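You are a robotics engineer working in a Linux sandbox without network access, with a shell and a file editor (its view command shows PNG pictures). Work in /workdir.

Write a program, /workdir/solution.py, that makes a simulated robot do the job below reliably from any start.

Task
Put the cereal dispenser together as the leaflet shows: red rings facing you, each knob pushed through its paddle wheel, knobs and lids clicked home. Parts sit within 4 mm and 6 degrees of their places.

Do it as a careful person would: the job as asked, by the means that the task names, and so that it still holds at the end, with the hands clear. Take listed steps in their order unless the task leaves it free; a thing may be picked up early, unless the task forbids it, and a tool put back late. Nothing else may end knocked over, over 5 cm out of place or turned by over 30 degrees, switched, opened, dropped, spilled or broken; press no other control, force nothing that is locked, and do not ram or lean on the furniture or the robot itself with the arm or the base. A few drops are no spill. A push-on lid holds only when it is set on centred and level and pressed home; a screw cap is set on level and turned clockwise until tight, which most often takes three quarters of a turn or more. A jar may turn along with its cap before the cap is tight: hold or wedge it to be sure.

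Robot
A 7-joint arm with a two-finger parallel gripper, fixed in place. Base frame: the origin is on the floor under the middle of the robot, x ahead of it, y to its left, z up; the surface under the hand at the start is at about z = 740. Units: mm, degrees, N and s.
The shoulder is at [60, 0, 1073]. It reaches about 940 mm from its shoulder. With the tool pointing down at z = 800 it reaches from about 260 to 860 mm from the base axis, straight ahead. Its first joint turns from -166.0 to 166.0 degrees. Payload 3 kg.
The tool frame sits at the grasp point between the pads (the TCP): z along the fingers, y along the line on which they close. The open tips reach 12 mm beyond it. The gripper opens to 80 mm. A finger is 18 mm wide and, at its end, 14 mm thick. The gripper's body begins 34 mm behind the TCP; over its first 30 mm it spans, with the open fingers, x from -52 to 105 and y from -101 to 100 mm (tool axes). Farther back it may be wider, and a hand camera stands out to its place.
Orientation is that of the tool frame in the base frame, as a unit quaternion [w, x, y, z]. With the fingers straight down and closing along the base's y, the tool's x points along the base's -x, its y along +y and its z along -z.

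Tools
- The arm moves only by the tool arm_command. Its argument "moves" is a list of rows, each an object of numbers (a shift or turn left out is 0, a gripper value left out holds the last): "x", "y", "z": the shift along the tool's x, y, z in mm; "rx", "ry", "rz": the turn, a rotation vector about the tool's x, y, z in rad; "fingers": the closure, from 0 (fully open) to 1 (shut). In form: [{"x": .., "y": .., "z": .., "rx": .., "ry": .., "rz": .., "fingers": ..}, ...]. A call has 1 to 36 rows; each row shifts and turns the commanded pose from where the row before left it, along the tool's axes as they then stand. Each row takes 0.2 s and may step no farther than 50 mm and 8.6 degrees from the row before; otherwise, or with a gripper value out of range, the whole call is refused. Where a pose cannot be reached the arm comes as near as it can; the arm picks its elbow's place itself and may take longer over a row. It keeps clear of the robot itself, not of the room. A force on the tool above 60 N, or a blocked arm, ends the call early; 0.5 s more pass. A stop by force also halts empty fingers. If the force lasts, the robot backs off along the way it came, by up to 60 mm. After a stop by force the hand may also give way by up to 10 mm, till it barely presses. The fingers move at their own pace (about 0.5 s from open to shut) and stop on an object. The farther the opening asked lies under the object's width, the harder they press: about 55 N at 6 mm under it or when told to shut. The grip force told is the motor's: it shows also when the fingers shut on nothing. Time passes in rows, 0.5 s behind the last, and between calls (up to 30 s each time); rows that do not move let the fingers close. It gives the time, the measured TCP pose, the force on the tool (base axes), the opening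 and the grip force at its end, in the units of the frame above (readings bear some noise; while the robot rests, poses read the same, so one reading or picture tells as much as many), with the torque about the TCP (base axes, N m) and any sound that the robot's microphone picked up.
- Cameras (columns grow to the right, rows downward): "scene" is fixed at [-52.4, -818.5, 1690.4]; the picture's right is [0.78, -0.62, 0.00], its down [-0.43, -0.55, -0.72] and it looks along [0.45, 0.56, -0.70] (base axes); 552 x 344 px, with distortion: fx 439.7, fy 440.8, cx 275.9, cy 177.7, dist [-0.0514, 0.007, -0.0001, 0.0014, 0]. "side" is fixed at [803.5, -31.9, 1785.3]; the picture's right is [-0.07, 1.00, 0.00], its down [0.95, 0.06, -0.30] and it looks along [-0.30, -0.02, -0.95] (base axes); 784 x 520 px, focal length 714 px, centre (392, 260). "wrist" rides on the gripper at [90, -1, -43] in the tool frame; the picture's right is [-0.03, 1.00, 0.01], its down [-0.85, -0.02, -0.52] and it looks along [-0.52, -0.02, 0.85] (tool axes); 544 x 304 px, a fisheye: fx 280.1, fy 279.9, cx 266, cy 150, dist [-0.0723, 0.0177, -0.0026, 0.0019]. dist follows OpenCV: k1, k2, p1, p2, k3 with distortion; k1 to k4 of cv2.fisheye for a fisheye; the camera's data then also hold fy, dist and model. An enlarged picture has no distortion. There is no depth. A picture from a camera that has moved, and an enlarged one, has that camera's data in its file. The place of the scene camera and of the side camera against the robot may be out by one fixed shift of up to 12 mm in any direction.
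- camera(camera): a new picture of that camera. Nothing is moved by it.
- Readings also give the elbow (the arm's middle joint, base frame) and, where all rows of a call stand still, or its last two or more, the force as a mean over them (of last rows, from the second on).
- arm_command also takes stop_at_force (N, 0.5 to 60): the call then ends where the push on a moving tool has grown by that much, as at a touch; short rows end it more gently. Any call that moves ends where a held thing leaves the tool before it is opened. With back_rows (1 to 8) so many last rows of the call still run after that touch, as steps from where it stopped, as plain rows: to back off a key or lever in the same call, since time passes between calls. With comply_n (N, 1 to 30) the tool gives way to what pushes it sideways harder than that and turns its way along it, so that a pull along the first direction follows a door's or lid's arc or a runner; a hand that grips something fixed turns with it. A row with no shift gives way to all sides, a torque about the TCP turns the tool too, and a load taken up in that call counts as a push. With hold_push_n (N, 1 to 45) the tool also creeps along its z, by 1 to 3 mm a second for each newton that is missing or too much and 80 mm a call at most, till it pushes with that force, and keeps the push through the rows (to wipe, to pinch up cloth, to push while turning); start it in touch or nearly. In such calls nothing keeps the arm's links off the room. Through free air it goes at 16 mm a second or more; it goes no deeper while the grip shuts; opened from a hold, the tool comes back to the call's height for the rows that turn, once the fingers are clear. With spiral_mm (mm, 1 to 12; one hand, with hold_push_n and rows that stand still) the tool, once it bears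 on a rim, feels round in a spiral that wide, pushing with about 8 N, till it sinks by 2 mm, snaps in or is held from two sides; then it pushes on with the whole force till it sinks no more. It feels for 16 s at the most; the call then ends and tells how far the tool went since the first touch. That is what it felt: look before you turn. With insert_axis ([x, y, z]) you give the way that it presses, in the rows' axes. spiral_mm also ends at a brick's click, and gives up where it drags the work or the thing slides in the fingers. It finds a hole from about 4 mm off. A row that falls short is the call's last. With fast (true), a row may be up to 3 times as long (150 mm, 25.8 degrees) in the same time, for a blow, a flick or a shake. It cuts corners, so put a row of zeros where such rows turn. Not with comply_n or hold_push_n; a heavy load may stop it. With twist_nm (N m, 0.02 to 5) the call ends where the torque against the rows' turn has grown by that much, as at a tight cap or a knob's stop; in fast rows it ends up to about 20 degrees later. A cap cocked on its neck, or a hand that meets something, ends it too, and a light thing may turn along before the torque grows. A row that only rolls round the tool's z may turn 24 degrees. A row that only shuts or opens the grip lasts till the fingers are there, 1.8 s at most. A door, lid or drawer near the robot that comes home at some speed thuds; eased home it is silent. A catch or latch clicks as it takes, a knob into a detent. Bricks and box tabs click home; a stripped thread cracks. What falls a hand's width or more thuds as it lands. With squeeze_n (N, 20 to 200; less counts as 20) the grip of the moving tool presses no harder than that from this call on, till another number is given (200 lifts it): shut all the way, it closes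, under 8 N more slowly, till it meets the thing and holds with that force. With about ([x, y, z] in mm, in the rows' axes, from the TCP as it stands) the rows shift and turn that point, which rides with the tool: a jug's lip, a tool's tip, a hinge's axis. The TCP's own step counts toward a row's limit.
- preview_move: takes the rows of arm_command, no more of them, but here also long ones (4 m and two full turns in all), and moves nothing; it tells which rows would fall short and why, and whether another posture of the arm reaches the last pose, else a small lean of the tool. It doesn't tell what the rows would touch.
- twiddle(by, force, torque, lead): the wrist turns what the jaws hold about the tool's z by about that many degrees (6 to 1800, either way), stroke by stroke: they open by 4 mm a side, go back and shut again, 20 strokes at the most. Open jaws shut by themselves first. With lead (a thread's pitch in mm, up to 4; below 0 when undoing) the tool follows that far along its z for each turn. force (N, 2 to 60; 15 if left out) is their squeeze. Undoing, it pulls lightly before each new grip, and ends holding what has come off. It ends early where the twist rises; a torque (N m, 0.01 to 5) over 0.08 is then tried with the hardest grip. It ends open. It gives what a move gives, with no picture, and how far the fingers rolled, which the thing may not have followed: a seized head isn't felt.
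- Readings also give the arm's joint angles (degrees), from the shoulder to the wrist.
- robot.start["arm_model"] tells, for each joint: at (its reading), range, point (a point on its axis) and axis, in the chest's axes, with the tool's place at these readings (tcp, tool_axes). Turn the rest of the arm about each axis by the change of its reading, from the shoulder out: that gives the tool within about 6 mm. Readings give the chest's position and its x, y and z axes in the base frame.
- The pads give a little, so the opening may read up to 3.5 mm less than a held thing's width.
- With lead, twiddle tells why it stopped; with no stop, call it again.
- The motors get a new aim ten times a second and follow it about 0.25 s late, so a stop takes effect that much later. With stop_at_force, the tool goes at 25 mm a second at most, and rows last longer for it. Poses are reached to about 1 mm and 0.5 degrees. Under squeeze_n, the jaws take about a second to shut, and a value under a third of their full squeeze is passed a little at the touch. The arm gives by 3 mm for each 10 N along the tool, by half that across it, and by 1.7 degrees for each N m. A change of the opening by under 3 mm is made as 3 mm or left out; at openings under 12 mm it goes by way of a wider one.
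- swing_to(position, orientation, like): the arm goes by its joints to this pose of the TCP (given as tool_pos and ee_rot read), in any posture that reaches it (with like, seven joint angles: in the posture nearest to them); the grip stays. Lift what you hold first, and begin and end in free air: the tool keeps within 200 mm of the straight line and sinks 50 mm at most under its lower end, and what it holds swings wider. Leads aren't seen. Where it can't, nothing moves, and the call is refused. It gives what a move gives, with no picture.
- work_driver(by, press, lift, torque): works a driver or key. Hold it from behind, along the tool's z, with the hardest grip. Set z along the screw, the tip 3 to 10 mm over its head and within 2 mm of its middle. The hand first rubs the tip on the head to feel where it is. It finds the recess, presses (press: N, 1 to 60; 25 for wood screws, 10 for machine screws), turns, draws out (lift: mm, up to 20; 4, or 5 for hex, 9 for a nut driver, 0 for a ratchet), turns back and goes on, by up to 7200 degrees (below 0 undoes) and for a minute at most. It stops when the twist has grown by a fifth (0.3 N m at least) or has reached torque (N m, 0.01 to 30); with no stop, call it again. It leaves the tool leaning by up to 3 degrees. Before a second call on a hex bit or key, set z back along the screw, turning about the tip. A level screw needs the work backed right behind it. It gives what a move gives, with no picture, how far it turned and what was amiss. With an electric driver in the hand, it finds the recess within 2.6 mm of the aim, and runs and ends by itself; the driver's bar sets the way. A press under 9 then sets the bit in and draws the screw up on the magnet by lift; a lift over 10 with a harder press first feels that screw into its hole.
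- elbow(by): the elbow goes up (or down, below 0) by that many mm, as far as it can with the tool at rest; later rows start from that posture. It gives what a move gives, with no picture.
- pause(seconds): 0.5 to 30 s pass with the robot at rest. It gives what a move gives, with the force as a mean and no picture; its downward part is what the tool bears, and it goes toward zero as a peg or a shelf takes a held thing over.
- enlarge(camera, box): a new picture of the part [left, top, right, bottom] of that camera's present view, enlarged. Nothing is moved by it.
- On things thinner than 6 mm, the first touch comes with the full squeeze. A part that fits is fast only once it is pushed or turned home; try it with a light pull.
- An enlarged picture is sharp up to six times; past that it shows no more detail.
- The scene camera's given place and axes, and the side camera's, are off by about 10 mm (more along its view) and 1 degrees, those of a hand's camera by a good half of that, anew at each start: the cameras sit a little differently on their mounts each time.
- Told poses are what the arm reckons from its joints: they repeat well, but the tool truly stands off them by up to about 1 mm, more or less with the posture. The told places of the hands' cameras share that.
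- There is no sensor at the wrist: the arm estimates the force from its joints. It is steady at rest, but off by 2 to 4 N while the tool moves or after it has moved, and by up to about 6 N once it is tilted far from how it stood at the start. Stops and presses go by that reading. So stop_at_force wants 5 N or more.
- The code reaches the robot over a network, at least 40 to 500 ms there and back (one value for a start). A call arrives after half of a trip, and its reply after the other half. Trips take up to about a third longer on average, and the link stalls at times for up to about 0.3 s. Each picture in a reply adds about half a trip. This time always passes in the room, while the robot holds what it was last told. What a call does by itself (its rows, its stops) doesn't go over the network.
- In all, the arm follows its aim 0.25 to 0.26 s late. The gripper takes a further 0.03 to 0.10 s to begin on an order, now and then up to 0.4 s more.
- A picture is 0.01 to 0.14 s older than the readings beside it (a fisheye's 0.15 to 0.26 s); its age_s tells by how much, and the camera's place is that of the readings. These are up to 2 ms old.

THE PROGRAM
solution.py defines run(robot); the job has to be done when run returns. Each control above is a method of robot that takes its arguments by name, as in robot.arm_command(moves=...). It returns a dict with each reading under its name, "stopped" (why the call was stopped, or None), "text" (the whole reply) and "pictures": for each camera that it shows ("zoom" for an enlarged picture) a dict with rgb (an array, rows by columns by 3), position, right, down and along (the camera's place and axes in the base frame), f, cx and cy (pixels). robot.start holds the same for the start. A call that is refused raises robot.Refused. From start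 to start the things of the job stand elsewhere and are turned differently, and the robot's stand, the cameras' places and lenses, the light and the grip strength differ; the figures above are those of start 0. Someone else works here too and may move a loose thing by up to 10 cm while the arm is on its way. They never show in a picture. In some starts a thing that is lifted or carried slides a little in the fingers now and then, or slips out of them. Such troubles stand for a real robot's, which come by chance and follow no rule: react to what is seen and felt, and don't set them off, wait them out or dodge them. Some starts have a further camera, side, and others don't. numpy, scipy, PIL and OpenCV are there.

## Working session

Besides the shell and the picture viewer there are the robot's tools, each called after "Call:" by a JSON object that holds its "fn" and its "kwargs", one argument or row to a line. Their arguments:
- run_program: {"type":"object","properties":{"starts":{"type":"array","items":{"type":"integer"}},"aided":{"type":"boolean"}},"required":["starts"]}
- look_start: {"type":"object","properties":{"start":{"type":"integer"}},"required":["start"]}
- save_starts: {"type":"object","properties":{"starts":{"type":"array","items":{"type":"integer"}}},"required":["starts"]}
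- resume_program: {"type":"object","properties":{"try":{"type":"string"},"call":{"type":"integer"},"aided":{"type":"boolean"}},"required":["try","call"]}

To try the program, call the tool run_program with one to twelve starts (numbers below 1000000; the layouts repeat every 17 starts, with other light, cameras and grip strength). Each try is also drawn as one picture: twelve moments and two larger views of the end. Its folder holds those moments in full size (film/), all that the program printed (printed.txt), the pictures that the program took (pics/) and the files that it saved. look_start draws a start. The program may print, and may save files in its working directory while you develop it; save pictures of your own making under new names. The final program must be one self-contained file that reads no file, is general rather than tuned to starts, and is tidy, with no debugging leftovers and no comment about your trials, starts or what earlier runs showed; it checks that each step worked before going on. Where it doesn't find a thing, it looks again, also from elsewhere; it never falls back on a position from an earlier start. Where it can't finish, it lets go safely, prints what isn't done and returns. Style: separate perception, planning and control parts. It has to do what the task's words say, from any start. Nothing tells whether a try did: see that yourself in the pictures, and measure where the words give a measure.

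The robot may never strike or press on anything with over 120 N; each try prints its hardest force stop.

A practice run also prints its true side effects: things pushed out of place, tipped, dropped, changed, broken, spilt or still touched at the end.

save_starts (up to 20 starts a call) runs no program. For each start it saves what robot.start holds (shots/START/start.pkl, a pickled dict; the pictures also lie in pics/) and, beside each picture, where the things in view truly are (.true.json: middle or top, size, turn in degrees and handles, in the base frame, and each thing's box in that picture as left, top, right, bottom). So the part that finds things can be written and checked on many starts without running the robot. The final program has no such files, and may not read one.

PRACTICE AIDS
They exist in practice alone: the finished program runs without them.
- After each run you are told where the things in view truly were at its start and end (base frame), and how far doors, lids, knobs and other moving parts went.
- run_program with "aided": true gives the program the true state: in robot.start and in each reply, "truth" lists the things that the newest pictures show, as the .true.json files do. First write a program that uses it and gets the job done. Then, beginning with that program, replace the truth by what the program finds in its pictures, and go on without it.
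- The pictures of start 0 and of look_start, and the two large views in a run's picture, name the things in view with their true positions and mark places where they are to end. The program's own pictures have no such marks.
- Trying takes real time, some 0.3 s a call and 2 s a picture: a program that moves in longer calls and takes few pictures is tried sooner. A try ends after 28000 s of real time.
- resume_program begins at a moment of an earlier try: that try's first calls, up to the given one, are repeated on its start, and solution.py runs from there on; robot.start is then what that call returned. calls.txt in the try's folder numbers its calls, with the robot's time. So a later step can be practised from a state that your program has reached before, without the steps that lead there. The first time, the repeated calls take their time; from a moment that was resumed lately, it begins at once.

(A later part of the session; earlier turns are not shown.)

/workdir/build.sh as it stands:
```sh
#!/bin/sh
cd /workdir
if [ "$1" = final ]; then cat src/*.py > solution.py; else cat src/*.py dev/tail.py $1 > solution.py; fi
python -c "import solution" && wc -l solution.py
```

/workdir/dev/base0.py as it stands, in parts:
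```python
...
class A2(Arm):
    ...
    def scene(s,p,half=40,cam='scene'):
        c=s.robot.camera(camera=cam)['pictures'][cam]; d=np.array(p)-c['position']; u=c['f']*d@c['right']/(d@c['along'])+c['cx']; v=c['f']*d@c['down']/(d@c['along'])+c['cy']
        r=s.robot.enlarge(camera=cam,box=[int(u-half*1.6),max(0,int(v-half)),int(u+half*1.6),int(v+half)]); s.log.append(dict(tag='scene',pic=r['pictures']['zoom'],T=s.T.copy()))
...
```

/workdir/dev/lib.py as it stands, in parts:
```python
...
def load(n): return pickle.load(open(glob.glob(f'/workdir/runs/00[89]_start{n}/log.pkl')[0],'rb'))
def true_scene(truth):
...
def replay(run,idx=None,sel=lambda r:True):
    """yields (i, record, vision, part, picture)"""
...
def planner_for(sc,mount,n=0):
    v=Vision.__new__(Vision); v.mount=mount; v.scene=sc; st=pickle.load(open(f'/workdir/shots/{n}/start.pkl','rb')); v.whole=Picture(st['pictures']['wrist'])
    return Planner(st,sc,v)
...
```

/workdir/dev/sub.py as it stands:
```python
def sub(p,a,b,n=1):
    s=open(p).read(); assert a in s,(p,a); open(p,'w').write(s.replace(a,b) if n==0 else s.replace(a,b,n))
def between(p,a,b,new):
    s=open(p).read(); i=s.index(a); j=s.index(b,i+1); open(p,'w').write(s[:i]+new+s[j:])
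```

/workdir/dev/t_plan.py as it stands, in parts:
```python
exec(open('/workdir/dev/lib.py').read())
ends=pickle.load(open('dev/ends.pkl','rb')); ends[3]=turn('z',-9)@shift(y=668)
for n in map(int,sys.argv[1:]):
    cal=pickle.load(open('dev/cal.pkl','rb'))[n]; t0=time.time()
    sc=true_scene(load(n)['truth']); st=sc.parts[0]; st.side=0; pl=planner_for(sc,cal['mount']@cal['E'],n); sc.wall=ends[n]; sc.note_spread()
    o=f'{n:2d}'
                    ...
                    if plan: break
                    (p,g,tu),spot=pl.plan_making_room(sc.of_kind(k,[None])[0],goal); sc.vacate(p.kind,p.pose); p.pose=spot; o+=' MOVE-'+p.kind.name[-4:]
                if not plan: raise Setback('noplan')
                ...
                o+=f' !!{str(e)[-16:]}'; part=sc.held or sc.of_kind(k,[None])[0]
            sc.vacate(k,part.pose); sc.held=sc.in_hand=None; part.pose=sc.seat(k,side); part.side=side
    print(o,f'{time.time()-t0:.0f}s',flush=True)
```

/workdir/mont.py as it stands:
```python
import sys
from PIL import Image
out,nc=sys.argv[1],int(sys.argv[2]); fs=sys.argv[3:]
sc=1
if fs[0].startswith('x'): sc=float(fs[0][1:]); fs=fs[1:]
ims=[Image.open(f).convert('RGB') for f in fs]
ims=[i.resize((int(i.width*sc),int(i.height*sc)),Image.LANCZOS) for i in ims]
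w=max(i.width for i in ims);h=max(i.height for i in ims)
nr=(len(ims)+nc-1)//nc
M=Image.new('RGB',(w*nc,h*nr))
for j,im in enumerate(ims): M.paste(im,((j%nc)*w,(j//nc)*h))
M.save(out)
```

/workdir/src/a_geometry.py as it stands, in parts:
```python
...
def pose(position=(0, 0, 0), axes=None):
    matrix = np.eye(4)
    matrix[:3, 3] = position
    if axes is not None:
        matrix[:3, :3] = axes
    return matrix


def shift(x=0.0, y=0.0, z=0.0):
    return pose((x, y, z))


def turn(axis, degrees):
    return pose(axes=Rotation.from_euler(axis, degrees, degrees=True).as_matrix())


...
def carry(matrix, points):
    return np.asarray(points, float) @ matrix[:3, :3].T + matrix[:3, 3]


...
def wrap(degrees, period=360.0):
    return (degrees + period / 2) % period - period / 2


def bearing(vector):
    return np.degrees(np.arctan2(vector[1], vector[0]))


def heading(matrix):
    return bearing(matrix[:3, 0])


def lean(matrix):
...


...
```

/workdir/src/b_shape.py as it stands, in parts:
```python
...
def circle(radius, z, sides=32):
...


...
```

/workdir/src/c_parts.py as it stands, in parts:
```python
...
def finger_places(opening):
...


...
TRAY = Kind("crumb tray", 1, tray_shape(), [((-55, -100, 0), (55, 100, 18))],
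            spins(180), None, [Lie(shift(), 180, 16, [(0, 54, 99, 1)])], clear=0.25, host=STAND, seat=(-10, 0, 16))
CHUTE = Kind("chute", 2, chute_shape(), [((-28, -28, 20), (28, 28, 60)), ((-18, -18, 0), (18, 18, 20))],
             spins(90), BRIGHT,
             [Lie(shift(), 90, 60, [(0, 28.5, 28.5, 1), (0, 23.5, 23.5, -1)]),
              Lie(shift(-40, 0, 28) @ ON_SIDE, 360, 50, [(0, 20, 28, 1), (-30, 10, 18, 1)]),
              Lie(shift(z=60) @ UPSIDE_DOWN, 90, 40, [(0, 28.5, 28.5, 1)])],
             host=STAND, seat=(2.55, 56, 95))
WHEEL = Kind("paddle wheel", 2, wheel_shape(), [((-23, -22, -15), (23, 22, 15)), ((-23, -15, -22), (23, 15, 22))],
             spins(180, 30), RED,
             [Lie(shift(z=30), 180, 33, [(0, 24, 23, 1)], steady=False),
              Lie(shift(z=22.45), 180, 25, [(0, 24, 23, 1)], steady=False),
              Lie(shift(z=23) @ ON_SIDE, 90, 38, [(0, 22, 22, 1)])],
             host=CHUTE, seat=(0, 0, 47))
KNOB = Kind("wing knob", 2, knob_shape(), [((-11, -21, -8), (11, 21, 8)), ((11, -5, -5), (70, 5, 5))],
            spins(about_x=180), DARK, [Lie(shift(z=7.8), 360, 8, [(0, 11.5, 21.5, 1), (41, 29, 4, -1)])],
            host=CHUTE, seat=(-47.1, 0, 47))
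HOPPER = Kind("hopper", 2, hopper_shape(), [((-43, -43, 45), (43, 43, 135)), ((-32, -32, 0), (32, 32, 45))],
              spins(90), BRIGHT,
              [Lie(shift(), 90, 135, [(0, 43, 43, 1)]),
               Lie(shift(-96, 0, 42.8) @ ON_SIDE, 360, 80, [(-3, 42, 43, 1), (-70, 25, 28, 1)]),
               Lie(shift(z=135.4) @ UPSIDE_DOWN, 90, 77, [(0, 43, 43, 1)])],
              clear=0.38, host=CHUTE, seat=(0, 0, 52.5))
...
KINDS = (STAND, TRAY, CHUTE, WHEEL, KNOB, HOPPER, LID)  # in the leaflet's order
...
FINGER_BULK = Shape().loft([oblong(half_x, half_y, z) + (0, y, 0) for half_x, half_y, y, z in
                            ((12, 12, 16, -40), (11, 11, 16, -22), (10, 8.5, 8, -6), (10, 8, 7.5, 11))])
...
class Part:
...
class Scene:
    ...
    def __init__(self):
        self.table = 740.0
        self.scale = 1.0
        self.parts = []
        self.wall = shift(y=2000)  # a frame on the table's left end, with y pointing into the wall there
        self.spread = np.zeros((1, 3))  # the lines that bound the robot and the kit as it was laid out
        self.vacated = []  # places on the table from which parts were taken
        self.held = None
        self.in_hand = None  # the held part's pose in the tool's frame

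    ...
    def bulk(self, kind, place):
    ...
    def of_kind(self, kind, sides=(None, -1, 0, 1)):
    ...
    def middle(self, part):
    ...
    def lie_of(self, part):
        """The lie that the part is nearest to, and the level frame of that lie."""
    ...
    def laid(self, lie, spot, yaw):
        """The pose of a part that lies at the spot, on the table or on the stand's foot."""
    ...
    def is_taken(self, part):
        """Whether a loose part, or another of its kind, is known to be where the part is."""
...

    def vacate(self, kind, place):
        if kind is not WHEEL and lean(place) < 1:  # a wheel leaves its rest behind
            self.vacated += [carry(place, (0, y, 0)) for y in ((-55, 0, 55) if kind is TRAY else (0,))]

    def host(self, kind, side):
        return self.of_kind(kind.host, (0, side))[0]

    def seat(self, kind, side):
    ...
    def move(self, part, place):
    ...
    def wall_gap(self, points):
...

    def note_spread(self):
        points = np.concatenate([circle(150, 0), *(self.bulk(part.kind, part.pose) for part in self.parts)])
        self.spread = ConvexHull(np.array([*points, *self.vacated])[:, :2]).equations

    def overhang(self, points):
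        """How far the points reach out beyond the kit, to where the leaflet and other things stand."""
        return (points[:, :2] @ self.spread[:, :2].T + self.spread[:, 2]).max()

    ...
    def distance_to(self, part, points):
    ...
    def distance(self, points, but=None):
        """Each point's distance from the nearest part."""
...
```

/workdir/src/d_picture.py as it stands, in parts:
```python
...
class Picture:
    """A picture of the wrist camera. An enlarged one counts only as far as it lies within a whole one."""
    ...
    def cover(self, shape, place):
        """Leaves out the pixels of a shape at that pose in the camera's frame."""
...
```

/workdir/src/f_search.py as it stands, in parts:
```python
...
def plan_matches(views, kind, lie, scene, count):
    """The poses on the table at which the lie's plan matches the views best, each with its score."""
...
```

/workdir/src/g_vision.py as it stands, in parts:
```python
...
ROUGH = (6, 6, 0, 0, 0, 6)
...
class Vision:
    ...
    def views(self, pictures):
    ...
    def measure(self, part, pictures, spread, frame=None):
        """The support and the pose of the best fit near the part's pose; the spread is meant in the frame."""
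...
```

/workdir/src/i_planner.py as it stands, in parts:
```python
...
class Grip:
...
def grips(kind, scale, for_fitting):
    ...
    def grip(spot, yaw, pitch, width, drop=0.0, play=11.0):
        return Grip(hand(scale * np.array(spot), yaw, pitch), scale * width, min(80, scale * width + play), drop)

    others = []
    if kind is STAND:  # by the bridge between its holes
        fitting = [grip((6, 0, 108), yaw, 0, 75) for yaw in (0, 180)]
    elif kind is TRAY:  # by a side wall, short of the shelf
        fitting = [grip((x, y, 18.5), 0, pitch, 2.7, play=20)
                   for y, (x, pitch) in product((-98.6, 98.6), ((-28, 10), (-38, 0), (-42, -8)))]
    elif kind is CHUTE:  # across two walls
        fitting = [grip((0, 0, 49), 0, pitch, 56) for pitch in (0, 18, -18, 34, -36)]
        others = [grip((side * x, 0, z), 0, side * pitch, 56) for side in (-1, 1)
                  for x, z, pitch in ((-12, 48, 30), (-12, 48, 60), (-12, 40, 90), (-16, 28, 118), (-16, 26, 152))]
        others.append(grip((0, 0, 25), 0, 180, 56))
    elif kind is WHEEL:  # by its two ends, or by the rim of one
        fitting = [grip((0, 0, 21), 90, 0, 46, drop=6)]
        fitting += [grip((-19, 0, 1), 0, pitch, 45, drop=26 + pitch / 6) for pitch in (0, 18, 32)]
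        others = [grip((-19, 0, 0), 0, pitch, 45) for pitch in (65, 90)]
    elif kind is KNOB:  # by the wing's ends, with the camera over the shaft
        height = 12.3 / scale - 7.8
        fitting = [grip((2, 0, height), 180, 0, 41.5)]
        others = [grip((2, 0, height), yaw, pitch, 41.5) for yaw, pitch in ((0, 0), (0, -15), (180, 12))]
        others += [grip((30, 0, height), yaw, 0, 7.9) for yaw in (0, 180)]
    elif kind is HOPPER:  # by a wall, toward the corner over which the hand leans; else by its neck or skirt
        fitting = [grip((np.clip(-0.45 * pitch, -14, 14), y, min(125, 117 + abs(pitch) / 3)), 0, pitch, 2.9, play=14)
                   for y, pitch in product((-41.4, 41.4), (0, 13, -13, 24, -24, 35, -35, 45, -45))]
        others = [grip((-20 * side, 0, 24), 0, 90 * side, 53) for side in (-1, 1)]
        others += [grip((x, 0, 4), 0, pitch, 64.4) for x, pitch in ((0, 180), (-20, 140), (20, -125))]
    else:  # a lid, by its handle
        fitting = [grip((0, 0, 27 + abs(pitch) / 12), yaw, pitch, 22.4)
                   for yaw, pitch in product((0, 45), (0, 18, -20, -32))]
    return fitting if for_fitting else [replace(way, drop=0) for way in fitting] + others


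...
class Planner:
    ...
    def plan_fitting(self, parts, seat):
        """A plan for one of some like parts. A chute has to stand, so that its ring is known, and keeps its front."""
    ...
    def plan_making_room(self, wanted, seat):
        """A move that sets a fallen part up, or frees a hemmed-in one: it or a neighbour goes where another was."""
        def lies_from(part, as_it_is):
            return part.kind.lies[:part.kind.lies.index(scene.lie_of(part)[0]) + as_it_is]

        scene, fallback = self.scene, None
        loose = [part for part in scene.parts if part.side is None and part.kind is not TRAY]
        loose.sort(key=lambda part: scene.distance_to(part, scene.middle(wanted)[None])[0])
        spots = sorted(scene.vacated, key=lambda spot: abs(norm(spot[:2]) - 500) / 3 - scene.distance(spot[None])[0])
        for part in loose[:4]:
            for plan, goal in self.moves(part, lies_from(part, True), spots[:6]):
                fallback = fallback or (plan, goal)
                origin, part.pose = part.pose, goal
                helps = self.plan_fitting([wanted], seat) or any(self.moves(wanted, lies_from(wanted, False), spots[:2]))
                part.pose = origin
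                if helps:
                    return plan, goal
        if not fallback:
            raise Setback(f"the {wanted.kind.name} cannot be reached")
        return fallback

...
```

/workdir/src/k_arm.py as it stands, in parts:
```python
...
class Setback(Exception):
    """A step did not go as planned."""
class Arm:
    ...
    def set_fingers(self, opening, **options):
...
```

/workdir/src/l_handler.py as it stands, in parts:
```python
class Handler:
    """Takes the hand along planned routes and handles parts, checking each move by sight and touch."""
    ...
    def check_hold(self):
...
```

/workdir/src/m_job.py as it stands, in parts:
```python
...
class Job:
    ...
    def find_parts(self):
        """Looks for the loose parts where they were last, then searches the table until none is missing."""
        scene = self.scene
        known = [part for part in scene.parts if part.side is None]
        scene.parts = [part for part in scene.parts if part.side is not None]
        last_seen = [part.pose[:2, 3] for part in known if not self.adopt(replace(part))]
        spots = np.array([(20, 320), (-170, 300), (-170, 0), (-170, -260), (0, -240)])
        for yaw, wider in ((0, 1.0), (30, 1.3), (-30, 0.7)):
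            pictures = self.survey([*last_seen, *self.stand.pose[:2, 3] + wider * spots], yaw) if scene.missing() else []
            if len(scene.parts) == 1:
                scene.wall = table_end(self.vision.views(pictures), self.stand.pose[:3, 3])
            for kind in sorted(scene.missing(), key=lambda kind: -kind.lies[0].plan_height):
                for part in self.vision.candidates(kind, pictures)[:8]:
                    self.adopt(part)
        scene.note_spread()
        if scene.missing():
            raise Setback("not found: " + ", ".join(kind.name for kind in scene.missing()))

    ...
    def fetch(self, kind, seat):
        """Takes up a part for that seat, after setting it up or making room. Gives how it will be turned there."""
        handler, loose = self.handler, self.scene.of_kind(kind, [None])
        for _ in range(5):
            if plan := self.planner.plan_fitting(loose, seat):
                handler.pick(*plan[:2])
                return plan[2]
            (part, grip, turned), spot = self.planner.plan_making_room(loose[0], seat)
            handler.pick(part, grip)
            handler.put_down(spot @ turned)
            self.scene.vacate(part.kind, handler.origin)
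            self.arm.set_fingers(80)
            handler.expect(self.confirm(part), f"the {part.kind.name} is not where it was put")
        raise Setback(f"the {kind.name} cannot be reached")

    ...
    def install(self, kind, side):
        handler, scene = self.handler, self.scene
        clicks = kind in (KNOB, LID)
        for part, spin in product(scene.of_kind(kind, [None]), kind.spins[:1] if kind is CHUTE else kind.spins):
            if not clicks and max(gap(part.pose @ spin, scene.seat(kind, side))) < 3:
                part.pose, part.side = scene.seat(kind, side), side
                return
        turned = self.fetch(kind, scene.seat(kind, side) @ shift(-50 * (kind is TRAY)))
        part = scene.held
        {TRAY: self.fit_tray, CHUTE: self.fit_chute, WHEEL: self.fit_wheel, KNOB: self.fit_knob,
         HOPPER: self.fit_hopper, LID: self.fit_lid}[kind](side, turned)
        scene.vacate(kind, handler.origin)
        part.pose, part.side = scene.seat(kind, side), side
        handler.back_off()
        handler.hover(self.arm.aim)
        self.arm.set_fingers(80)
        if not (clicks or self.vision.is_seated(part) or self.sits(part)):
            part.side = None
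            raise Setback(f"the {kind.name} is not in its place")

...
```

```bash
cd /workdir && cat > /tmp/e.py <<'EOF'
exec(open('dev/sub.py').read())
P='src/i_planner.py'
between(P,'        others = [grip((2, 0, height), yaw, pitch, 41.5)','    elif kind is HOPPER','''        others = [grip((x, 0, height + abs(pitch) / 15), yaw, pitch, width) for (x, width), (yaw, pitch) in
                  product(((2, 41.5), (30, 7.9)), ((0, 0), (0, -15), (0, -30), (180, 0)))]
''')
sub(P,'''        fitting += [grip((-19, 0, 1), 0, pitch, 45, drop=26 + pitch / 6) for pitch in (0, 18, 32)]''','''        fitting += [grip((x, 0, 1), 0, pitch, 45, drop=26 + abs(pitch) / 6)
                    for x, pitch in ((-19, 0), (-19, 18), (-19, 32), (19, -25))]''')
sub(P,'''(-42, -8)))]
''','''(-42, -8)))]
        others = [grip((0, y, 18.5), 0, -30, 2.7, play=20) for y in (-98.6, 98.6)]
''')
sub(P,' if part.side is None and part.kind is not TRAY]',' if part.side is None]')
sub(P,'''        spots = sorted(scene.vacated, key=lambda spot: abs(norm(spot[:2]) - 500) / 3 - scene.distance(spot[None])[0])
        for part in loose[:4]:
''','''        for part in loose[:4]:
            spots = scene.spots[np.argsort(abs(norm(scene.spots[:, :2], axis=1) - 520) / 3 - scene.distance(scene.spots, part))]
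''')
P='src/c_parts.py'
sub(P,'''        self.vacated = []  # places on the table from which parts were taken
''','''        self.spots = np.zeros((0, 3))  # places on the bare table where parts have lain
''')
between(P,'    def vacate(','    def host(','')
between(P,'    def note_spread(','    def overhang(','''    def note_layout(self):
        for part in self.parts:
            if part.side is None and part.kind is not WHEEL and lean(part.pose) < 1 and part.pose[2, 3] < self.table + 11:
                for spot in carry(part.pose, [(0, y, 0) for y in ((-55, 0, 55) if part.kind is TRAY else (0,))]):
                    if np.all(norm(self.spots - spot, axis=1) > 30):
                        self.spots = np.r_[self.spots, [spot]]
        points = np.concatenate([circle(150, 0), self.spots, *(self.bulk(part.kind, part.pose) for part in self.parts)])
        self.spread = ConvexHull(points[:, :2]).equations

''')
P='src/m_job.py'
sub(P,'note_spread','note_layout'); sub(P,'            self.scene.vacate(part.kind, handler.origin)\n',''); sub(P,'        scene.vacate(kind, handler.origin)\n','')
P='dev/t_plan.py'
sub(P,'note_spread','note_layout'); sub(P,' sc.vacate(p.kind,p.pose);',''); sub(P,'sc.vacate(k,part.pose); ','')
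EOF
python /tmp/e.py && ./build.sh && cat > dev/t_tip.py <<'EOF'
# planner on randomly fallen parts
exec(open('/workdir/dev/lib.py').read())
ends=pickle.load(open('dev/ends.pkl','rb')); ends[3]=turn('z',-9)@shift(y=668)
for n in map(int,sys.argv[1:]):
  rng=np.random.default_rng(n); n%=17; o=f'{n:2d}'; t0=time.time()
  for K,li in ((CHUTE,1),(CHUTE,2),(WHEEL,1),(WHEEL,2),(KNOB,0),(HOPPER,1)):
    cal=pickle.load(open('dev/cal.pkl','rb'))[n]
    sc=true_scene(load(n)['truth']); st=sc.parts[0]; st.side=0; pl=planner_for(sc,cal['mount']@cal['E'],n); sc.wall=ends[n]; sc.note_layout()
    if abs(heading(st.pose))>90: st.pose=st.pose@turn('z',180)
    for k in KINDS[1:KINDS.index(K)]:
        for p,side in zip(sc.of_kind(k),(0,) if k.count==1 else (1,-1)): p.pose=sc.seat(k,side); p.side=side
    a,b=[sc.of_kind(K)[i] for i in rng.permutation(2)]; a.pose=sc.seat(K,-1); a.side=-1
    home=b.pose[:3,3]
    while True:
        b.pose=sc.laid(K.lies[li],home+rng.normal(0,60,3),rng.uniform(0,360)); B=sc.bulk(K,b.pose)
        if sc.distance(B,b).min()>2 and sc.wall_gap(B).min()>2: break
    o+=f' |{K.name[-5:]}{li}'; goal=sc.seat(K,1); info=f'r{norm(sc.middle(b)[:2]):.0f}w{sc.wall_gap(B).min():.0f}d{sc.distance(B,b).min():.0f}y{wrap(bearing(b.pose[:3,2])-bearing(b.pose[:3,3])):.0f}'
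    try:
        for _ in range(5):
            plan=pl.plan_fitting([b],goal)
            if plan: break
            (p,g,tu),spot=pl.plan_making_room(b,goal); p.pose=spot@tu; o+=' '+('' if p is b else p.kind.name[-4:])+'>'+str(p.kind.lies.index(sc.lie_of(p)[0]))
        if not plan: raise Setback('noplan')
    except Setback as e: o+=' !!'+info
  print(o,f'{time.time()-t0:.0f}s',flush=True)
EOF
(timeout 550 python dev/t_plan.py 15 13 > /tmp/a.txt;  timeout 450 python dev/t_tip.py 0 1 2 3 4 5 >> /tmp/a.txt) & timeout 550 python dev/t_tip.py 6 7 8 9 10 15 > /tmp/b.txt; wait; cat /tmp/a.txt /tmp/b.txt | sed -E 's/\([0-9]{2,},[0-9]{2,}\)/./g; s/ +/ /g'
```

```text
1698 solution.py
15 turn True | tray (8,13) |chute . . |wheel (8,2) MOVE-pper p30(22,2)q2,94 | knob (29,6) MOVE-knob (44,6)q22,106 |opper . . |lid (17,7) (57,7) 26s
13 | tray .q10,55 |chute . . |wheel (35,3) (10,3) | knob (12,7) MOVE-knob (46,7) |opper . . |lid (61,9) (28,9) 21s
 0 |chute1 >1 >0 |chute2 >1 >0 |wheel1 |wheel2 | knob0 |opper1 >1 12s
 1 |chute1 >1 >0 |chute2 >1 >0 |wheel1 |wheel2 | knob0 >0 |opper1 lid>0 lid>0 lid>0 lid>0 lid>0 !!r925w351d78y13 159s
 2 |chute1 >0 |chute2 >1 >0 |wheel1 |wheel2 | knob0 |opper1 >1 14s
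 3 |chute1 >0 |chute2 >1 >0 |wheel1 |wheel2 | knob0 |opper1 15s
 4 |chute1 >0 |chute2 >2 >1 >0 |wheel1 |wheel2 | knob0 |opper1 10s
 5 |chute1 >0 |chute2 >1 >0 |wheel1 |wheel2 | knob0 |opper1 lid>0 lid>0 lid>0 lid>0 lid>0 !!r731w174d15y53 213s
 6 |chute1 >0 |chute2 >1 >0 |wheel1 |wheel2 pper>0 | knob0 |opper1 14s
 7 |chute1 >1 >0 |chute2 >1 >0 |wheel1 |wheel2 | knob0 |opper1 lid>0 lid>0 lid>0 lid>0 lid>0 !!r988w259d68y152 214s
 8 |chute1 >0 |chute2 >1 >0 |wheel1 |wheel2 | knob0 |opper1 >1 19s
 9 |chute1 >0 |chute2 >1 >0 |wheel1 |wheel2 | knob0 >0 |opper1 >1 10s
10 |chute1 >0 |chute2 >1 >0 |wheel1 |wheel2 | knob0 |opper1 >1 14s
```

```bash
cd /workdir && sed -e 's/^    try:$/    if K is not HOPPER: continue\n    print(n,info,[(round(np.degrees(np.arctan2(g.tool[0,2],-g.tool[2,2]))),"U" if T[2,0]>0 else "D",why(pl,T,g,b),pl.cost(T,g,b)<99) for g in grips(K,sc.scale,False) for s in K.spins if lean(T:=b.pose@s@g.tool)>=114 and abs(T[2,1])<.4]); continue\n    try:/' dev/t_tip.py > /tmp/t.py && python /tmp/t.py 1 5 7 | sed 's/np\.//g; s/False_*/F/g'
```

```text
1 r925w351d78y13 [(24, 'U', 'noIK', F), (-24, 'D', 'noIK', F), (35, 'U', 'noIK', F), (-35, 'D', 'noIK', F), (45, 'U', 'noIK', F), (-45, 'D', 'noIK', F), (24, 'U', 'noIK', F), (-24, 'D', 'noIK', F), (35, 'U', 'noIK', F), (-35, 'D', 'noIK', F), (45, 'U', 'noIK', F), (-45, 'D', 'noIK', F), (-90, 'D', 'noIK', F), (90, 'D', 'noIK', F), (140, 'D', 'body-stand+cam-stand+cam- tray+cam-chute+arm-stand+arm-chute+arm-wheel+arm-opper+arm- knob+cam-table', F), (-125, 'U', 'block-stand+arm-chute+arm-wheel+arm-chute+arm-wheel+arm-opper+arm- knob+arm- knob', F)]
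 1 |chute1 |chute2 |wheel1 |wheel2 | knob0 |opper1 0s
5 r731w174d15y53 [(24, 'U', 'noIK', F), (-24, 'D', 'noIK', F), (35, 'U', 'noIK', F), (-35, 'D', 'noIK', F), (45, 'U', 'noIK', F), (-45, 'D', 'noIK', F), (24, 'U', 'noIK', F), (-24, 'D', 'noIK', F), (35, 'U', 'noIK', F), (-35, 'D', 'noIK', F), (45, 'U', 'noIK', F), (-45, 'D', 'noIK', F), (-90, 'D', 'ok', F), (90, 'D', 'cam-stand+cam-chute+cam-wheel+cam- knob', F), (140, 'D', 'body-stand+body-chute+body-wheel+body- knob+cam-stand+cam- tray+cam-chute+arm-stand+arm-chute+arm-wheel+arm-opper+arm- knob', F), (-125, 'U', 'body-stand+body-chute+body-wheel+body- knob+block-stand+block-chute+block-wheel+arm-chute+arm-wheel+arm-opper+arm- knob', F)]
 5 |chute1 |chute2 |wheel1 |wheel2 | knob0 |opper1 0s
7 r988w259d68y152 [(24, 'U', 'noIK', F), (-24, 'D', 'body-stand+arm- knob+cam-table', F), (35, 'U', 'noIK', F), (-35, 'D', 'body-stand+arm-chute+arm- knob+cam-table', F), (45, 'U', 'noIK', F), (-45, 'D', 'body-stand+arm-chute+arm- knob', F), (24, 'U', 'body-stand+arm- knob', F), (-24, 'D', 'noIK', F), (35, 'U', 'body-stand+arm-chute+arm- knob', F), (-35, 'D', 'noIK', F), (45, 'U', 'body-stand+arm-chute+arm- knob', F), (-45, 'D', 'noIK', F), (-90, 'D', 'noIK', F), (90, 'D', 'noIK', F), (140, 'D', 'noIK', F), (-125, 'U', 'noIK', F)]
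 7 |chute1 |chute2 |wheel1 |wheel2 | knob0 |opper1 0s
```

```bash
cd /workdir && cat > /tmp/e.py <<'EOF'
exec(open('dev/sub.py').read())
P='src/i_planner.py'
sub(P,'''        others = [grip((-20 * side, 0, 24), 0, 90 * side, 53) for side in (-1, 1)]''','''        others = [grip((-20 * side, 0, 15 + pitch / 10), 0, side * pitch, 53)
                  for side, pitch in product((-1, 1), (65, 90, 115))]''')
between(P,'        loose = [part for part in scene.parts if part.side is None]','            spots = scene','''        gaps = {part: scene.distance_to(part, scene.bulk(wanted.kind, wanted.pose)).min() - (part is wanted)
                for part in scene.parts if part.side is None}
        for part in sorted((part for part in gaps if gaps[part] < 120), key=gaps.get):
''')
EOF
python /tmp/e.py; cat > dev/x_drop.py <<'EOF'

# ---- experiment: let one part fall, recover it, stop
_DROP=dict(done=False)
_pick=Handler.pick
def _p(self,part,grip):
    _pick(self,part,grip)
    if part.kind is _KIND and not _DROP['done']:
        _DROP['done']=True; rng=np.random.default_rng(int(self.arm.pose[0,3]*10))
        self.arm.move(shift(z=rng.uniform(20,50))@self.arm.aim@turn('y',rng.uniform(*_TILT))@turn('z',rng.uniform(-40,40)))
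        self.arm.set_fingers(80); self.arm.move(shift(z=40)@self.arm.aim); self.arm.set_fingers(0); self.check_hold()
Handler.pick=_p
_todo=Job.still_to_do
Job.still_to_do=lambda self:[(k,s) for k,s in _todo(self) if k in _STEPS]
EOF
echo "_KIND=CHUTE; _STEPS=(STAND,TRAY,CHUTE); _TILT=(15,45)" > /tmp/k.py; cat dev/x_drop.py /tmp/k.py > /tmp/x.py; ./build.sh /tmp/x.py
```

```text
1713 solution.py
```

Call:
{"fn": "run_program", "kwargs": {
  "starts": [0,7,2],
  "aided": true
}}

```text
start 0: the program ran to its end; ended at 1592 s after 1011 calls; force stops 0; side effects: none; picture: runs/024_start0/film.png
truly, at the start (base frame, mm): dispenser stand middle [599.0, -103.0, 798.0], turned -96.0 degrees; crumb tray middle [417.0, -48.0, 749.0], turned 81.0 degrees; chute middle [417.0, 179.0, 770.0], turned -95.0 degrees; paddle wheel middle [549.0, 245.0, 770.0], turned 87.0 degrees; clear hopper middle [658.0, 156.0, 808.0], turned -23.0 degrees; chute middle [461.0, 256.0, 770.0], turned -74.0 degrees; paddle wheel middle [544.0, 165.0, 770.0], turned 87.0 degrees; clear hopper middle [669.0, 302.0, 808.0], turned 43.0 degrees; wing knob middle [389.0, -242.0, 748.0], turned -118.0 degrees; square lid middle [595.0, -339.0, 757.0], turned -96.0 degrees; wing knob middle [317.0, -316.0, 748.0], turned -92.0 degrees; square lid middle [425.0, -343.0, 757.0], turned -105.0 degrees; wheel rest middle [547.0, 205.0, 746.0], turned -93.0 degrees
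truly, at the end (base frame, mm): dispenser stand middle [599.0, -103.0, 798.0], turned -96.0 degrees; crumb tray middle [589.0, -102.0, 765.0], turned 84.0 degrees; chute middle [596.0, -160.0, 865.0], turned -96.0 degrees; paddle wheel middle [549.0, 245.0, 770.0], turned 87.0 degrees; clear hopper middle [658.0, 156.0, 808.0], turned -23.0 degrees; chute middle [413.0, 183.0, 768.0], turned -138.0 degrees; paddle wheel middle [544.0, 165.0, 770.0], turned 87.0 degrees; clear hopper middle [669.0, 302.0, 808.0], turned 43.0 degrees; wing knob middle [389.0, -242.0, 748.0], turned -118.0 degrees; square lid middle [595.0, -339.0, 757.0], turned -96.0 degrees; wing knob middle [317.0, -316.0, 748.0], turned -92.0 degrees; square lid middle [425.0, -343.0, 757.0], turned -105.0 degrees
Setback: the chute slipped out of the fingers.
Setback: the chute slipped out of the fingers.
Setback: the arm was stopped on its way.
Setback: the arm was stopped on its way.
Setback: the arm was stopped on its way.
Setback: the arm was stopped on its way.
Setback: the arm was stopped on its way.
Setback: the arm was stopped on its way.
Setback: the arm was stopped on its way.
Not done: chute (left).

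start 7: the program ran to its end; ended at 1268 s after 731 calls; force stops 0; side effects: none; picture: runs/024_start7/film.png
truly, at the start (base frame, mm): dispenser stand middle [736.0, 99.0, 804.0], turned -107.0 degrees; crumb tray middle [542.0, 179.0, 753.0], turned -98.0 degrees; chute middle [546.0, 341.0, 775.0], turned -88.0 degrees; paddle wheel middle [727.0, 382.0, 775.0], turned 58.0 degrees; clear hopper middle [894.0, 298.0, 815.0], turned 8.0 degrees; chute middle [584.0, 488.0, 775.0], turned -96.0 degrees; paddle wheel middle [681.0, 310.0, 775.0], turned 58.0 degrees; clear hopper middle [798.0, 494.0, 815.0], turned 159.0 degrees; wing knob middle [517.0, -5.0, 752.0], turned -117.0 degrees; square lid middle [757.0, -226.0, 761.0], turned 165.0 degrees; wing knob middle [501.0, -131.0, 752.0], turned -97.0 degrees; square lid middle [634.0, -158.0, 761.0], turned -89.0 degrees
truly, at the end (base frame, mm): dispenser stand middle [736.0, 99.0, 804.0], turned -107.0 degrees; crumb tray middle [725.0, 102.0, 770.0], turned -107.0 degrees; chute middle [527.0, 436.0, 774.0], turned 163.0 degrees; paddle wheel middle [727.0, 382.0, 775.0], turned 58.0 degrees; clear hopper middle [894.0, 298.0, 815.0], turned 8.0 degrees; chute middle [584.0, 502.0, 775.0], turned -108.0 degrees; paddle wheel middle [681.0, 310.0, 775.0], turned 58.0 degrees; clear hopper middle [798.0, 494.0, 815.0], turned 159.0 degrees; wing knob middle [517.0, -5.0, 752.0], turned -117.0 degrees; square lid middle [757.0, -226.0, 761.0], turned 165.0 degrees; wing knob middle [501.0, -131.0, 752.0], turned -97.0 degrees; square lid middle [634.0, -158.0, 761.0], turned -89.0 degrees
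Setback: the chute slipped out of the fingers.
Setback: not found: chute.
Setback: not found: chute.
Not done: chute (right), chute (left).

start 2: the program ran to its end; ended at 944 s after 515 calls; force stops 0; side effects: none; picture: runs/024_start2/film.png
truly, at the start (base frame, mm): dispenser stand middle [522.0, 242.0, 798.0], turned -83.0 degrees; crumb tray middle [356.0, 185.0, 746.0], turned -75.0 degrees; chute middle [314.0, 401.0, 768.0], turned -46.0 degrees; paddle wheel middle [410.0, 512.0, 768.0], turned 104.0 degrees; clear hopper middle [528.0, 498.0, 808.0], turned -2.0 degrees; chute middle [272.0, 537.0, 768.0], turned -119.0 degrees; paddle wheel middle [430.0, 429.0, 768.0], turned 104.0 degrees; clear hopper middle [555.0, 626.0, 808.0], turned 8.0 degrees; wing knob middle [412.0, 38.0, 744.0], turned -35.0 degrees; square lid middle [569.0, 31.0, 754.0], turned -91.0 degrees; wing knob middle [409.0, -62.0, 744.0], turned -85.0 degrees; square lid middle [524.0, -145.0, 754.0], turned -113.0 degrees; wheel rest middle [420.0, 471.0, 743.0], turned -76.0 degrees
truly, at the end (base frame, mm): dispenser stand middle [523.0, 242.0, 798.0], turned -83.0 degrees; crumb tray middle [512.0, 240.0, 763.0], turned -83.0 degrees; chute middle [518.0, 302.0, 870.0], turned -82.0 degrees; paddle wheel middle [410.0, 512.0, 768.0], turned 104.0 degrees; clear hopper middle [528.0, 498.0, 808.0], turned -2.0 degrees; chute middle [533.0, 182.0, 870.0], turned -82.0 degrees; paddle wheel middle [430.0, 429.0, 768.0], turned 104.0 degrees; clear hopper middle [555.0, 626.0, 808.0], turned 8.0 degrees; wing knob middle [412.0, 38.0, 744.0], turned -35.0 degrees; square lid middle [569.0, 31.0, 754.0], turned -91.0 degrees; wing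 knob middle [409.0, -62.0, 744.0], turned -85.0 degrees; square lid middle [524.0, -145.0, 754.0], turned -113.0 degrees
Setback: the chute slipped out of the fingers.
Setback: the chute slipped out of the fingers.
The dispenser is put together.
```

```bash
cd /workdir && for s in 0 7 2; do echo "-- $s"; grep -B1 '   id chute' runs/024_start$s/log.txt | grep -v '^--' | paste - - | sed -E 's/\[[^]]*\] at//; s/ +/ /g' | cut -c1-100 | head -12; done; grep -m1 -B7 'arm was stopped' runs/024_start0/log.txt | cut -c1-250;  grep -B1 '   id ' runs/024_start0/log.txt | grep -v '^--' | paste - - | sed -E 's/\[[^]]*\] at//; s/ +/ /g' | cut -c1-110 | head -11
```

```text
-- 0
 o5 chute sup 0.87 [460.9 256.4 741.5] 16.0	 id chute True lie 0 lean 0 floor -0
 o7 chute sup 0.83 [417.2 179. 741.6] 85.4	 id chute True lie 0 lean 0 floor -0
 o34 chute sup 0.20 [432.7 276.7 789. ] 82.8	 id chute False lie 1 lean 23 floor 6
 o36 chute sup 0.81 [417.5 178.8 741.3] -6.8	 id chute True lie 0 lean 0 floor -0
 o50 chute sup 0.71 [451.8 295.4 769.9] 3.9	 id chute True lie 1 lean 0 floor 0
 o59 chute sup 0.84 [416.7 175.4 741.5] -6.7	 id chute True lie 0 lean 0 floor -0
 o73 chute sup 0.68 [451.7 295.3 770.2] 4.0	 id chute True lie 1 lean 0 floor 0
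 o87 chute sup 0.77 [389.5 207.9 770. ] -47.6	 id chute True lie 1 lean 0 floor 0
 o112 chute sup 0.78 [390.2 207. 769.8] -47.4	 id chute True lie 1 lean 0 floor -0
 o137 chute sup 0.78 [391. 207.3 769.6] -47.3	 id chute True lie 1 lean 0 floor -0
 o162 chute sup 0.80 [391.5 206.3 770.1] -47.2	 id chute True lie 1 lean 0 floor 0
 o187 chute sup 0.79 [392.4 206.9 769.3] -47.1	 id chute True lie 1 lean 0 floor -1
-- 7
 o11 chute sup 0.76 [544.9 340.5 743.2] 1.6	 id chute True lie 0 lean 0 floor -1
 o13 chute sup 0.73 [584. 487.8 743.4] 84.2	 id chute True lie 0 lean 0 floor -0
 o40 chute sup 0.15 [486.6 382.3 773.5] -75.1	 id chute False lie 1 lean 0 floor -0
 o42 chute sup 0.78 [583.8 501.4 743.5] -17.5	 id chute True lie 0 lean 0 floor -0
 o58 chute sup 0.34 [ 484.6 -632.3 812.2] -94.4	 id chute False lie 2 lean 9 floor 5
 o60 chute sup 0.18 [ 858.4 -325.1 773.3] 56.5	 id chute False lie 1 lean 0 floor -0
 o62 chute sup 0.19 [ 866.1 -329. 773.1] 61.3	 id chute False lie 1 lean 0 floor -1
 o64 chute sup 0.22 [ 413.9 -594.3 806. ] -94.1	 id chute False lie 2 lean 0 floor -2
 o66 chute sup 0.19 [ 844.5 -317.2 773.4] 60.5	 id chute False lie 1 lean 0 floor -0
 o68 chute sup 0.25 [ 887.8 -178.3 742.7] 83.3	 id chute False lie 0 lean 0 floor -1
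 o70 chute sup 0.40 [ 452.1 -556.6 751.3] -1.9	 id chute False lie 1 lean 23 floor -36
 o72 chute sup 0.38 [ 448.4 -595.4 771.1] 176.9	 id chute False lie 1 lean 6 floor 2
-- 2
 o11 chute sup 0.82 [271.5 536.9 736.5] 61.0	 id chute True lie 0 lean 0 floor -0
 o13 chute sup 0.87 [313.8 400.9 736.8] 43.8	 id chute True lie 0 lean 0 floor -0
 o40 chute sup 0.84 [271.5 536.6 737.1] -29.0	 id chute True lie 0 lean 0 floor 0
 o42 chute sup 0.86 [313.6 401.2 736.8] 43.7	 id chute True lie 0 lean 0 floor -0
 o63 chute sup 0.78 [271.4 536.4 737. ] -29.1	 id chute True lie 0 lean 0 floor 0
 o65 chute sup 0.09 [267.8 376. 801. ] -113.8	 id chute False lie 2 lean 0 floor -0
 o81 chute sup 0.71 [241.8 439.6 767.3] 62.3	 id chute True lie 1 lean 0 floor 0
 o95 chute sup 0.76 [314.4 400.4 737.5] 26.8	 id chute True lie 0 lean 0 floor 1
!! REFUSED swing_to {'position': array([416.8, 166.9, 856.5]), 'orientation': array([-0.3,  0.6,  0.6,  0.4]), 'like': array([  4.7,   8.7,   0.6, 153.8,  86.8,  59.3,  20.3])} it found no way there; nothing moved from [13.7, 7.1, 3.5, 145.8, 37.4, 4
  419 t645 hover/travel arm_c  [416.8, 169.3, 857.3] F [-1.5, -1.5, -0.1] w 56.3 out of reach, approached as far as the arm can: row 18 (row 18: joint 2, 7 
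  420 t646 hover/travel arm_c stop12 [416.8, 169.5, 856.9] F [-0.8, -2.0, 0.0] w 56.3 out of reach, approached as far as the arm can: row 1 (row 1: joint 2, 7 at
  421 t646 hover/travel arm_c stop12 [416.6, 170.5, 857.8] F [-0.8, -1.8, -0.6] w 56.3 out of reach, approached as far as the arm can: row 1 (row 1: joint 2, 7 at
    o90 chute* sup 0.87 [-0.4 -0.1  0.3  0.2 -0.2  0.5] at [408.4 179.  808.8] 76.9
    o91 chute* sup 0.88 [-0.3 -0.1  0.2  0.5 -0.5  0.8] at [408.1 178.8 809. ] 77.1
  424 t649 put_down/creep arm_c stop8 [416.7, 172.5, 856.5] F [-0.9, -1.9, 0.2] w 56.3 out of reach, approached as far as the arm can: row 1 (row 1: joint 2, 7 at
!! SETBACK put_down/creep the arm was stopped on its way
 o1 hopper sup 0.66 [657.5 156.2 742. ] 67.0	 id hopper True lie 0 lean 0 floor 0
 o3 hopper sup 0.72 [668.2 302.6 742. ] 43.5	 id hopper True lie 0 lean 0 floor 0
 o5 chute sup 0.87 [460.9 256.4 741.5] 16.0	 id chute True lie 0 lean 0 floor -0
 o7 chute sup 0.83 [417.2 179. 741.6] 85.4	 id chute True lie 0 lean 0 floor -0
 o9 paddle wheel sup 0.69 [543.9 165. 772. ] 176.7	 id paddle wheel True lie 0 lean 0 floor 0
 o11 paddle wheel sup 0.65 [548.3 245.3 772.5] 176.7	 id paddle wheel True lie 0 lean 0 floor 1
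 o13 crumb tray sup 0.57 [416.6 -47.3 741.7] 170.5	 id crumb tray True lie 0 lean 0 floor 0
 o15 lid sup 0.64 [ 425.1 -343.5 741.7] 75.2	 id lid True lie 0 lean 0 floor 0
 o17 lid sup 0.65 [ 595.4 -339.1 742.4] 84.2	 id lid True lie 0 lean 0 floor 1
 o19 wing knob sup 0.69 [ 363. -228.8 749.5] -27.5	 id wing knob True lie 0 lean 0 floor 0
 o21 wing knob sup 0.66 [ 286.9 -315.1 750. ] -1.6	 id wing knob True lie 0 lean 0 floor 1
```

```bash
cd /workdir && grep -n "survey\|SETB" runs/024_start7/log.txt | cut -c1-80 | head; ls runs/024_start7/pics | grep wrist.png | tr '\n' ' '; grep -m1 REFUSED runs/024_start0/log.txt | cut -c200-; grep '^wall' runs/024_start7/log.txt
```

```text
1:  1 t1 find_stand/survey arm_c  [411.9, 46.5, 1107.9] F [0.0, -0.3, -0.1] w 13
11:  28 t37 find_parts/survey arm_c  [787.2, 77.8, 1024.3] F [-0.7, -0.7, 0.7] w
76:  130 t224 find_parts/survey arm_c  [339.7, -166.8, 1093.7] F [-0.7, -1.5, 1.
129:!! SETBACK _p/check_hold the chute slipped out of the fingers
180:  271 t470 find_parts/survey arm_c  [703.4, 369.4, 1101.9] F [-0.7, -1.1, 0.
219:  338 t588 find_parts/survey arm_c  [293.2, -543.7, 1093.8] F [-0.6, -1.0, -
258:  405 t706 find_parts/survey arm_c  [268.3, -547.9, 1093.4] F [0.0, -0.7, 0.
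297:!! SETBACK take_stock/find_parts not found: chute
343:  537 t932 find_parts/survey arm_c  [703.7, 368.9, 1102.0] F [-1.0, -1.7, -0
381:  601 t1040 find_parts/survey arm_c  [293.5, -542.8, 1093.7] F [-0.6, -0.9, 
000_wrist.png 004_wrist.png 008_wrist.png 011_wrist.png 037_wrist.png 041_wrist.png 044_wrist.png 048_wrist.png 052_wrist.png 161_wrist.png 164_wrist.png 167_wrist.png 170_wrist.png 174_wrist.png 241_wrist.png 315_wrist.png 318_wrist.png 321_wrist.png 324_wrist.png 328_wrist.png 331_wrist.png 386_wrist.png 389_wrist.png 392_wrist.png 395_wrist.png 399_wrist.png 402_wrist.png 456_wrist.png 460_wrist.png 463_wrist.png 466_wrist.png 469_wrist.png 472_wrist.png 528_wrist.png 594_wrist.png 597_wrist.png 600_wrist.png 603_wrist.png 606_wrist.png 660_wrist.png 663_wrist.png 666_wrist.png 669_wrist.png 672_wrist.png 726_wrist.png 729_wrist.png 732_wrist.png 735_wrist.png 738_wrist.png nothing moved from [-21.1, -48.2, 0.1, 156.5, 0.7, 72.5, 45.6]
wall -4.5 robot 670
```

```bash
cd /workdir && python mont.py v/m.png 2 x1 runs/024_start7/pics/{315,318,321,386}_wrist.png; sed -n 60,90p runs/024_start7/log.txt | grep -B1 ' id ' | cut -c1-110 | grep -v '^--'
```

```text
    o21 lid sup 0.68 [ 0. -0.  0.  0.  0.  0.] at [ 633.8 -158.2  743.7] 0.6
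   id lid True lie 0 lean 0 floor -0
    o23 lid sup 0.64 [ 0.  0.  0.  0.  0. -0.] at [ 756.7 -225.6  743.9] 74.6
   id lid True lie 0 lean 0 floor 0
    o25 wing knob sup 0.63 [0. 0. 0. 0. 0. 0.] at [488.7   9.1 751.8] -26.9
   id wing knob True lie 0 lean 0 floor -0
    o27 wing knob sup 0.61 [-0.  0.  0.  0.  0.  0.] at [ 469.6 -126.9  752.4] -7.1
   id wing knob True lie 0 lean 0 floor 0
    o29 hopper sup 0.53 [-0.  0.  0.  0.  0.  0.] at [797.1 493.1 743.7] 69.0
   id hopper True lie 0 lean 0 floor -0
```

View /workdir/v/m.png

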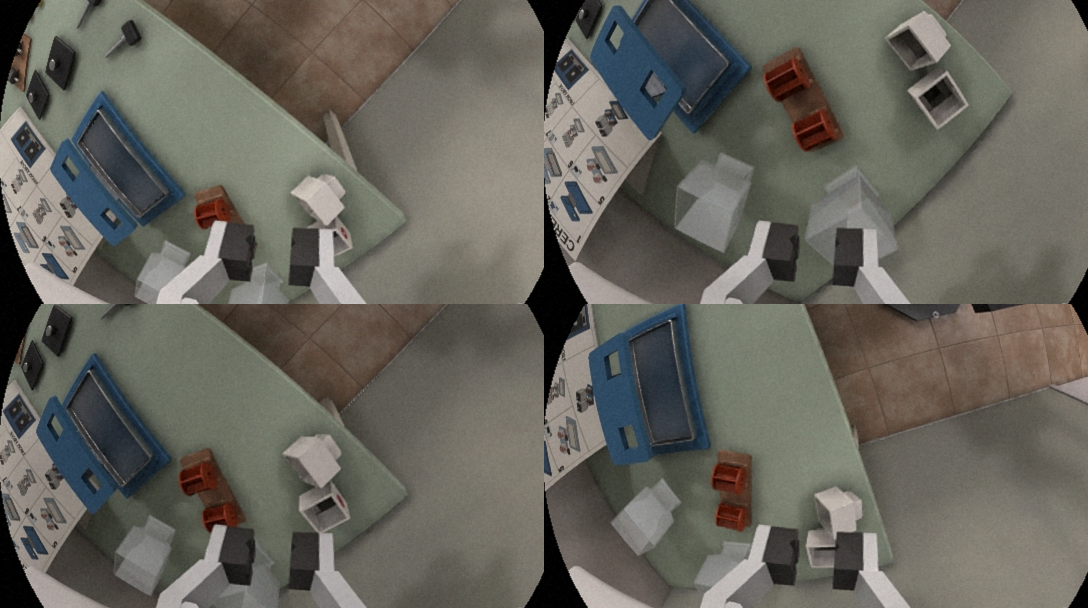

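```bash
cd /workdir && cat >> dev/lib.py <<'EOF'
import json
def wholes(run,idx,v):
    out=[]; st=pickle.load(open(f'/workdir/runs/{run}/fits.pkl','rb')); r=st['pics'][0]
    told_mount=inv(r['tool'])@Picture(dict(r['data'],rgb=np.zeros((9,9,3)))).told
    for i in idx:
        f=f'/workdir/runs/{run}/pics/{i:03d}_wrist'; d=json.load(open(f+'.json')); d['rgb']=cv2.imread(f+'.png')[...,::-1]
        p=Picture(d); p.tool=p.told@inv(told_mount)
        for pl in finger_places(14): p.cover(FINGER_BULK,inv(v.mount)@pl)
        out.append(p)
    return out
EOF
cat > /tmp/t.py <<'EOF'
exec(open('/workdir/dev/lib.py').read())
for oi,K,idx in ((58,CHUTE,(315,318,321,324,328,331)),(0,HOPPER,(37,41,44,48,52))):
  (i,r,v,part,p),=replay('024_start7',[oi]); sc=v.scene; sc.parts.remove(part); ps=wholes('024_start7',idx,v)
  for lie in K.lies:
    print([(round(s*100),round(v.measure(Part(K,P),ps,ROUGH)[0]*100),*sc.middle(Part(K,P))[:2].round().astype(int).tolist(),'T'*sc.is_taken(Part(K,P))) for s,P in plan_matches(v.views(ps),K,lie,sc,8)])
EOF
python /tmp/t.py | sed "s/, ''//g"
```

```text
[(61, 49, 582, 501, 'T'), (44, 25, 480, -615), (38, 27, 423, -588), (35, 26, 879, -171), (30, 28, 420, -612), (30, 23, 855, -162), (29, 27, 900, -177), (28, 28, 528, -621)]
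[(43, 21, 858, -284), (40, 14, 731, -531), (38, 14, 736, -539), (38, 16, 858, -280), (38, 16, 540, -482), (37, 10, 705, -278), (37, 17, 418, -551), (36, 15, 519, 436)]
[(44, 17, 738, -387), (43, 32, 876, -294), (42, 16, 540, -498), (41, 19, 435, -513), (41, 14, 735, -543), (40, 21, 423, -564), (38, 13, 741, -564), (38, 19, 858, -282)]
[(50, 65, 891, 297), (43, 25, 807, 291), (40, 23, 852, 294), (39, 13, 495, -561), (39, 13, 693, -99), (38, 24, 549, -606), (36, 12, 498, -513), (35, 14, 627, -333)]
[(46, 22, 940, 300), (41, 19, 880, 298), (38, 13, 829, -282), (37, 20, 864, 295), (37, 14, 608, -232), (37, 24, 962, 304), (36, 15, 717, -98), (36, 21, 746, -550)]
[(39, 23, 972, 300), (38, 13, 708, -105), (37, 14, 633, -228), (36, 20, 435, -570), (35, 18, 891, 285), (35, 15, 552, -450), (35, 21, 855, 288), (34, 16, 864, -84)]
```

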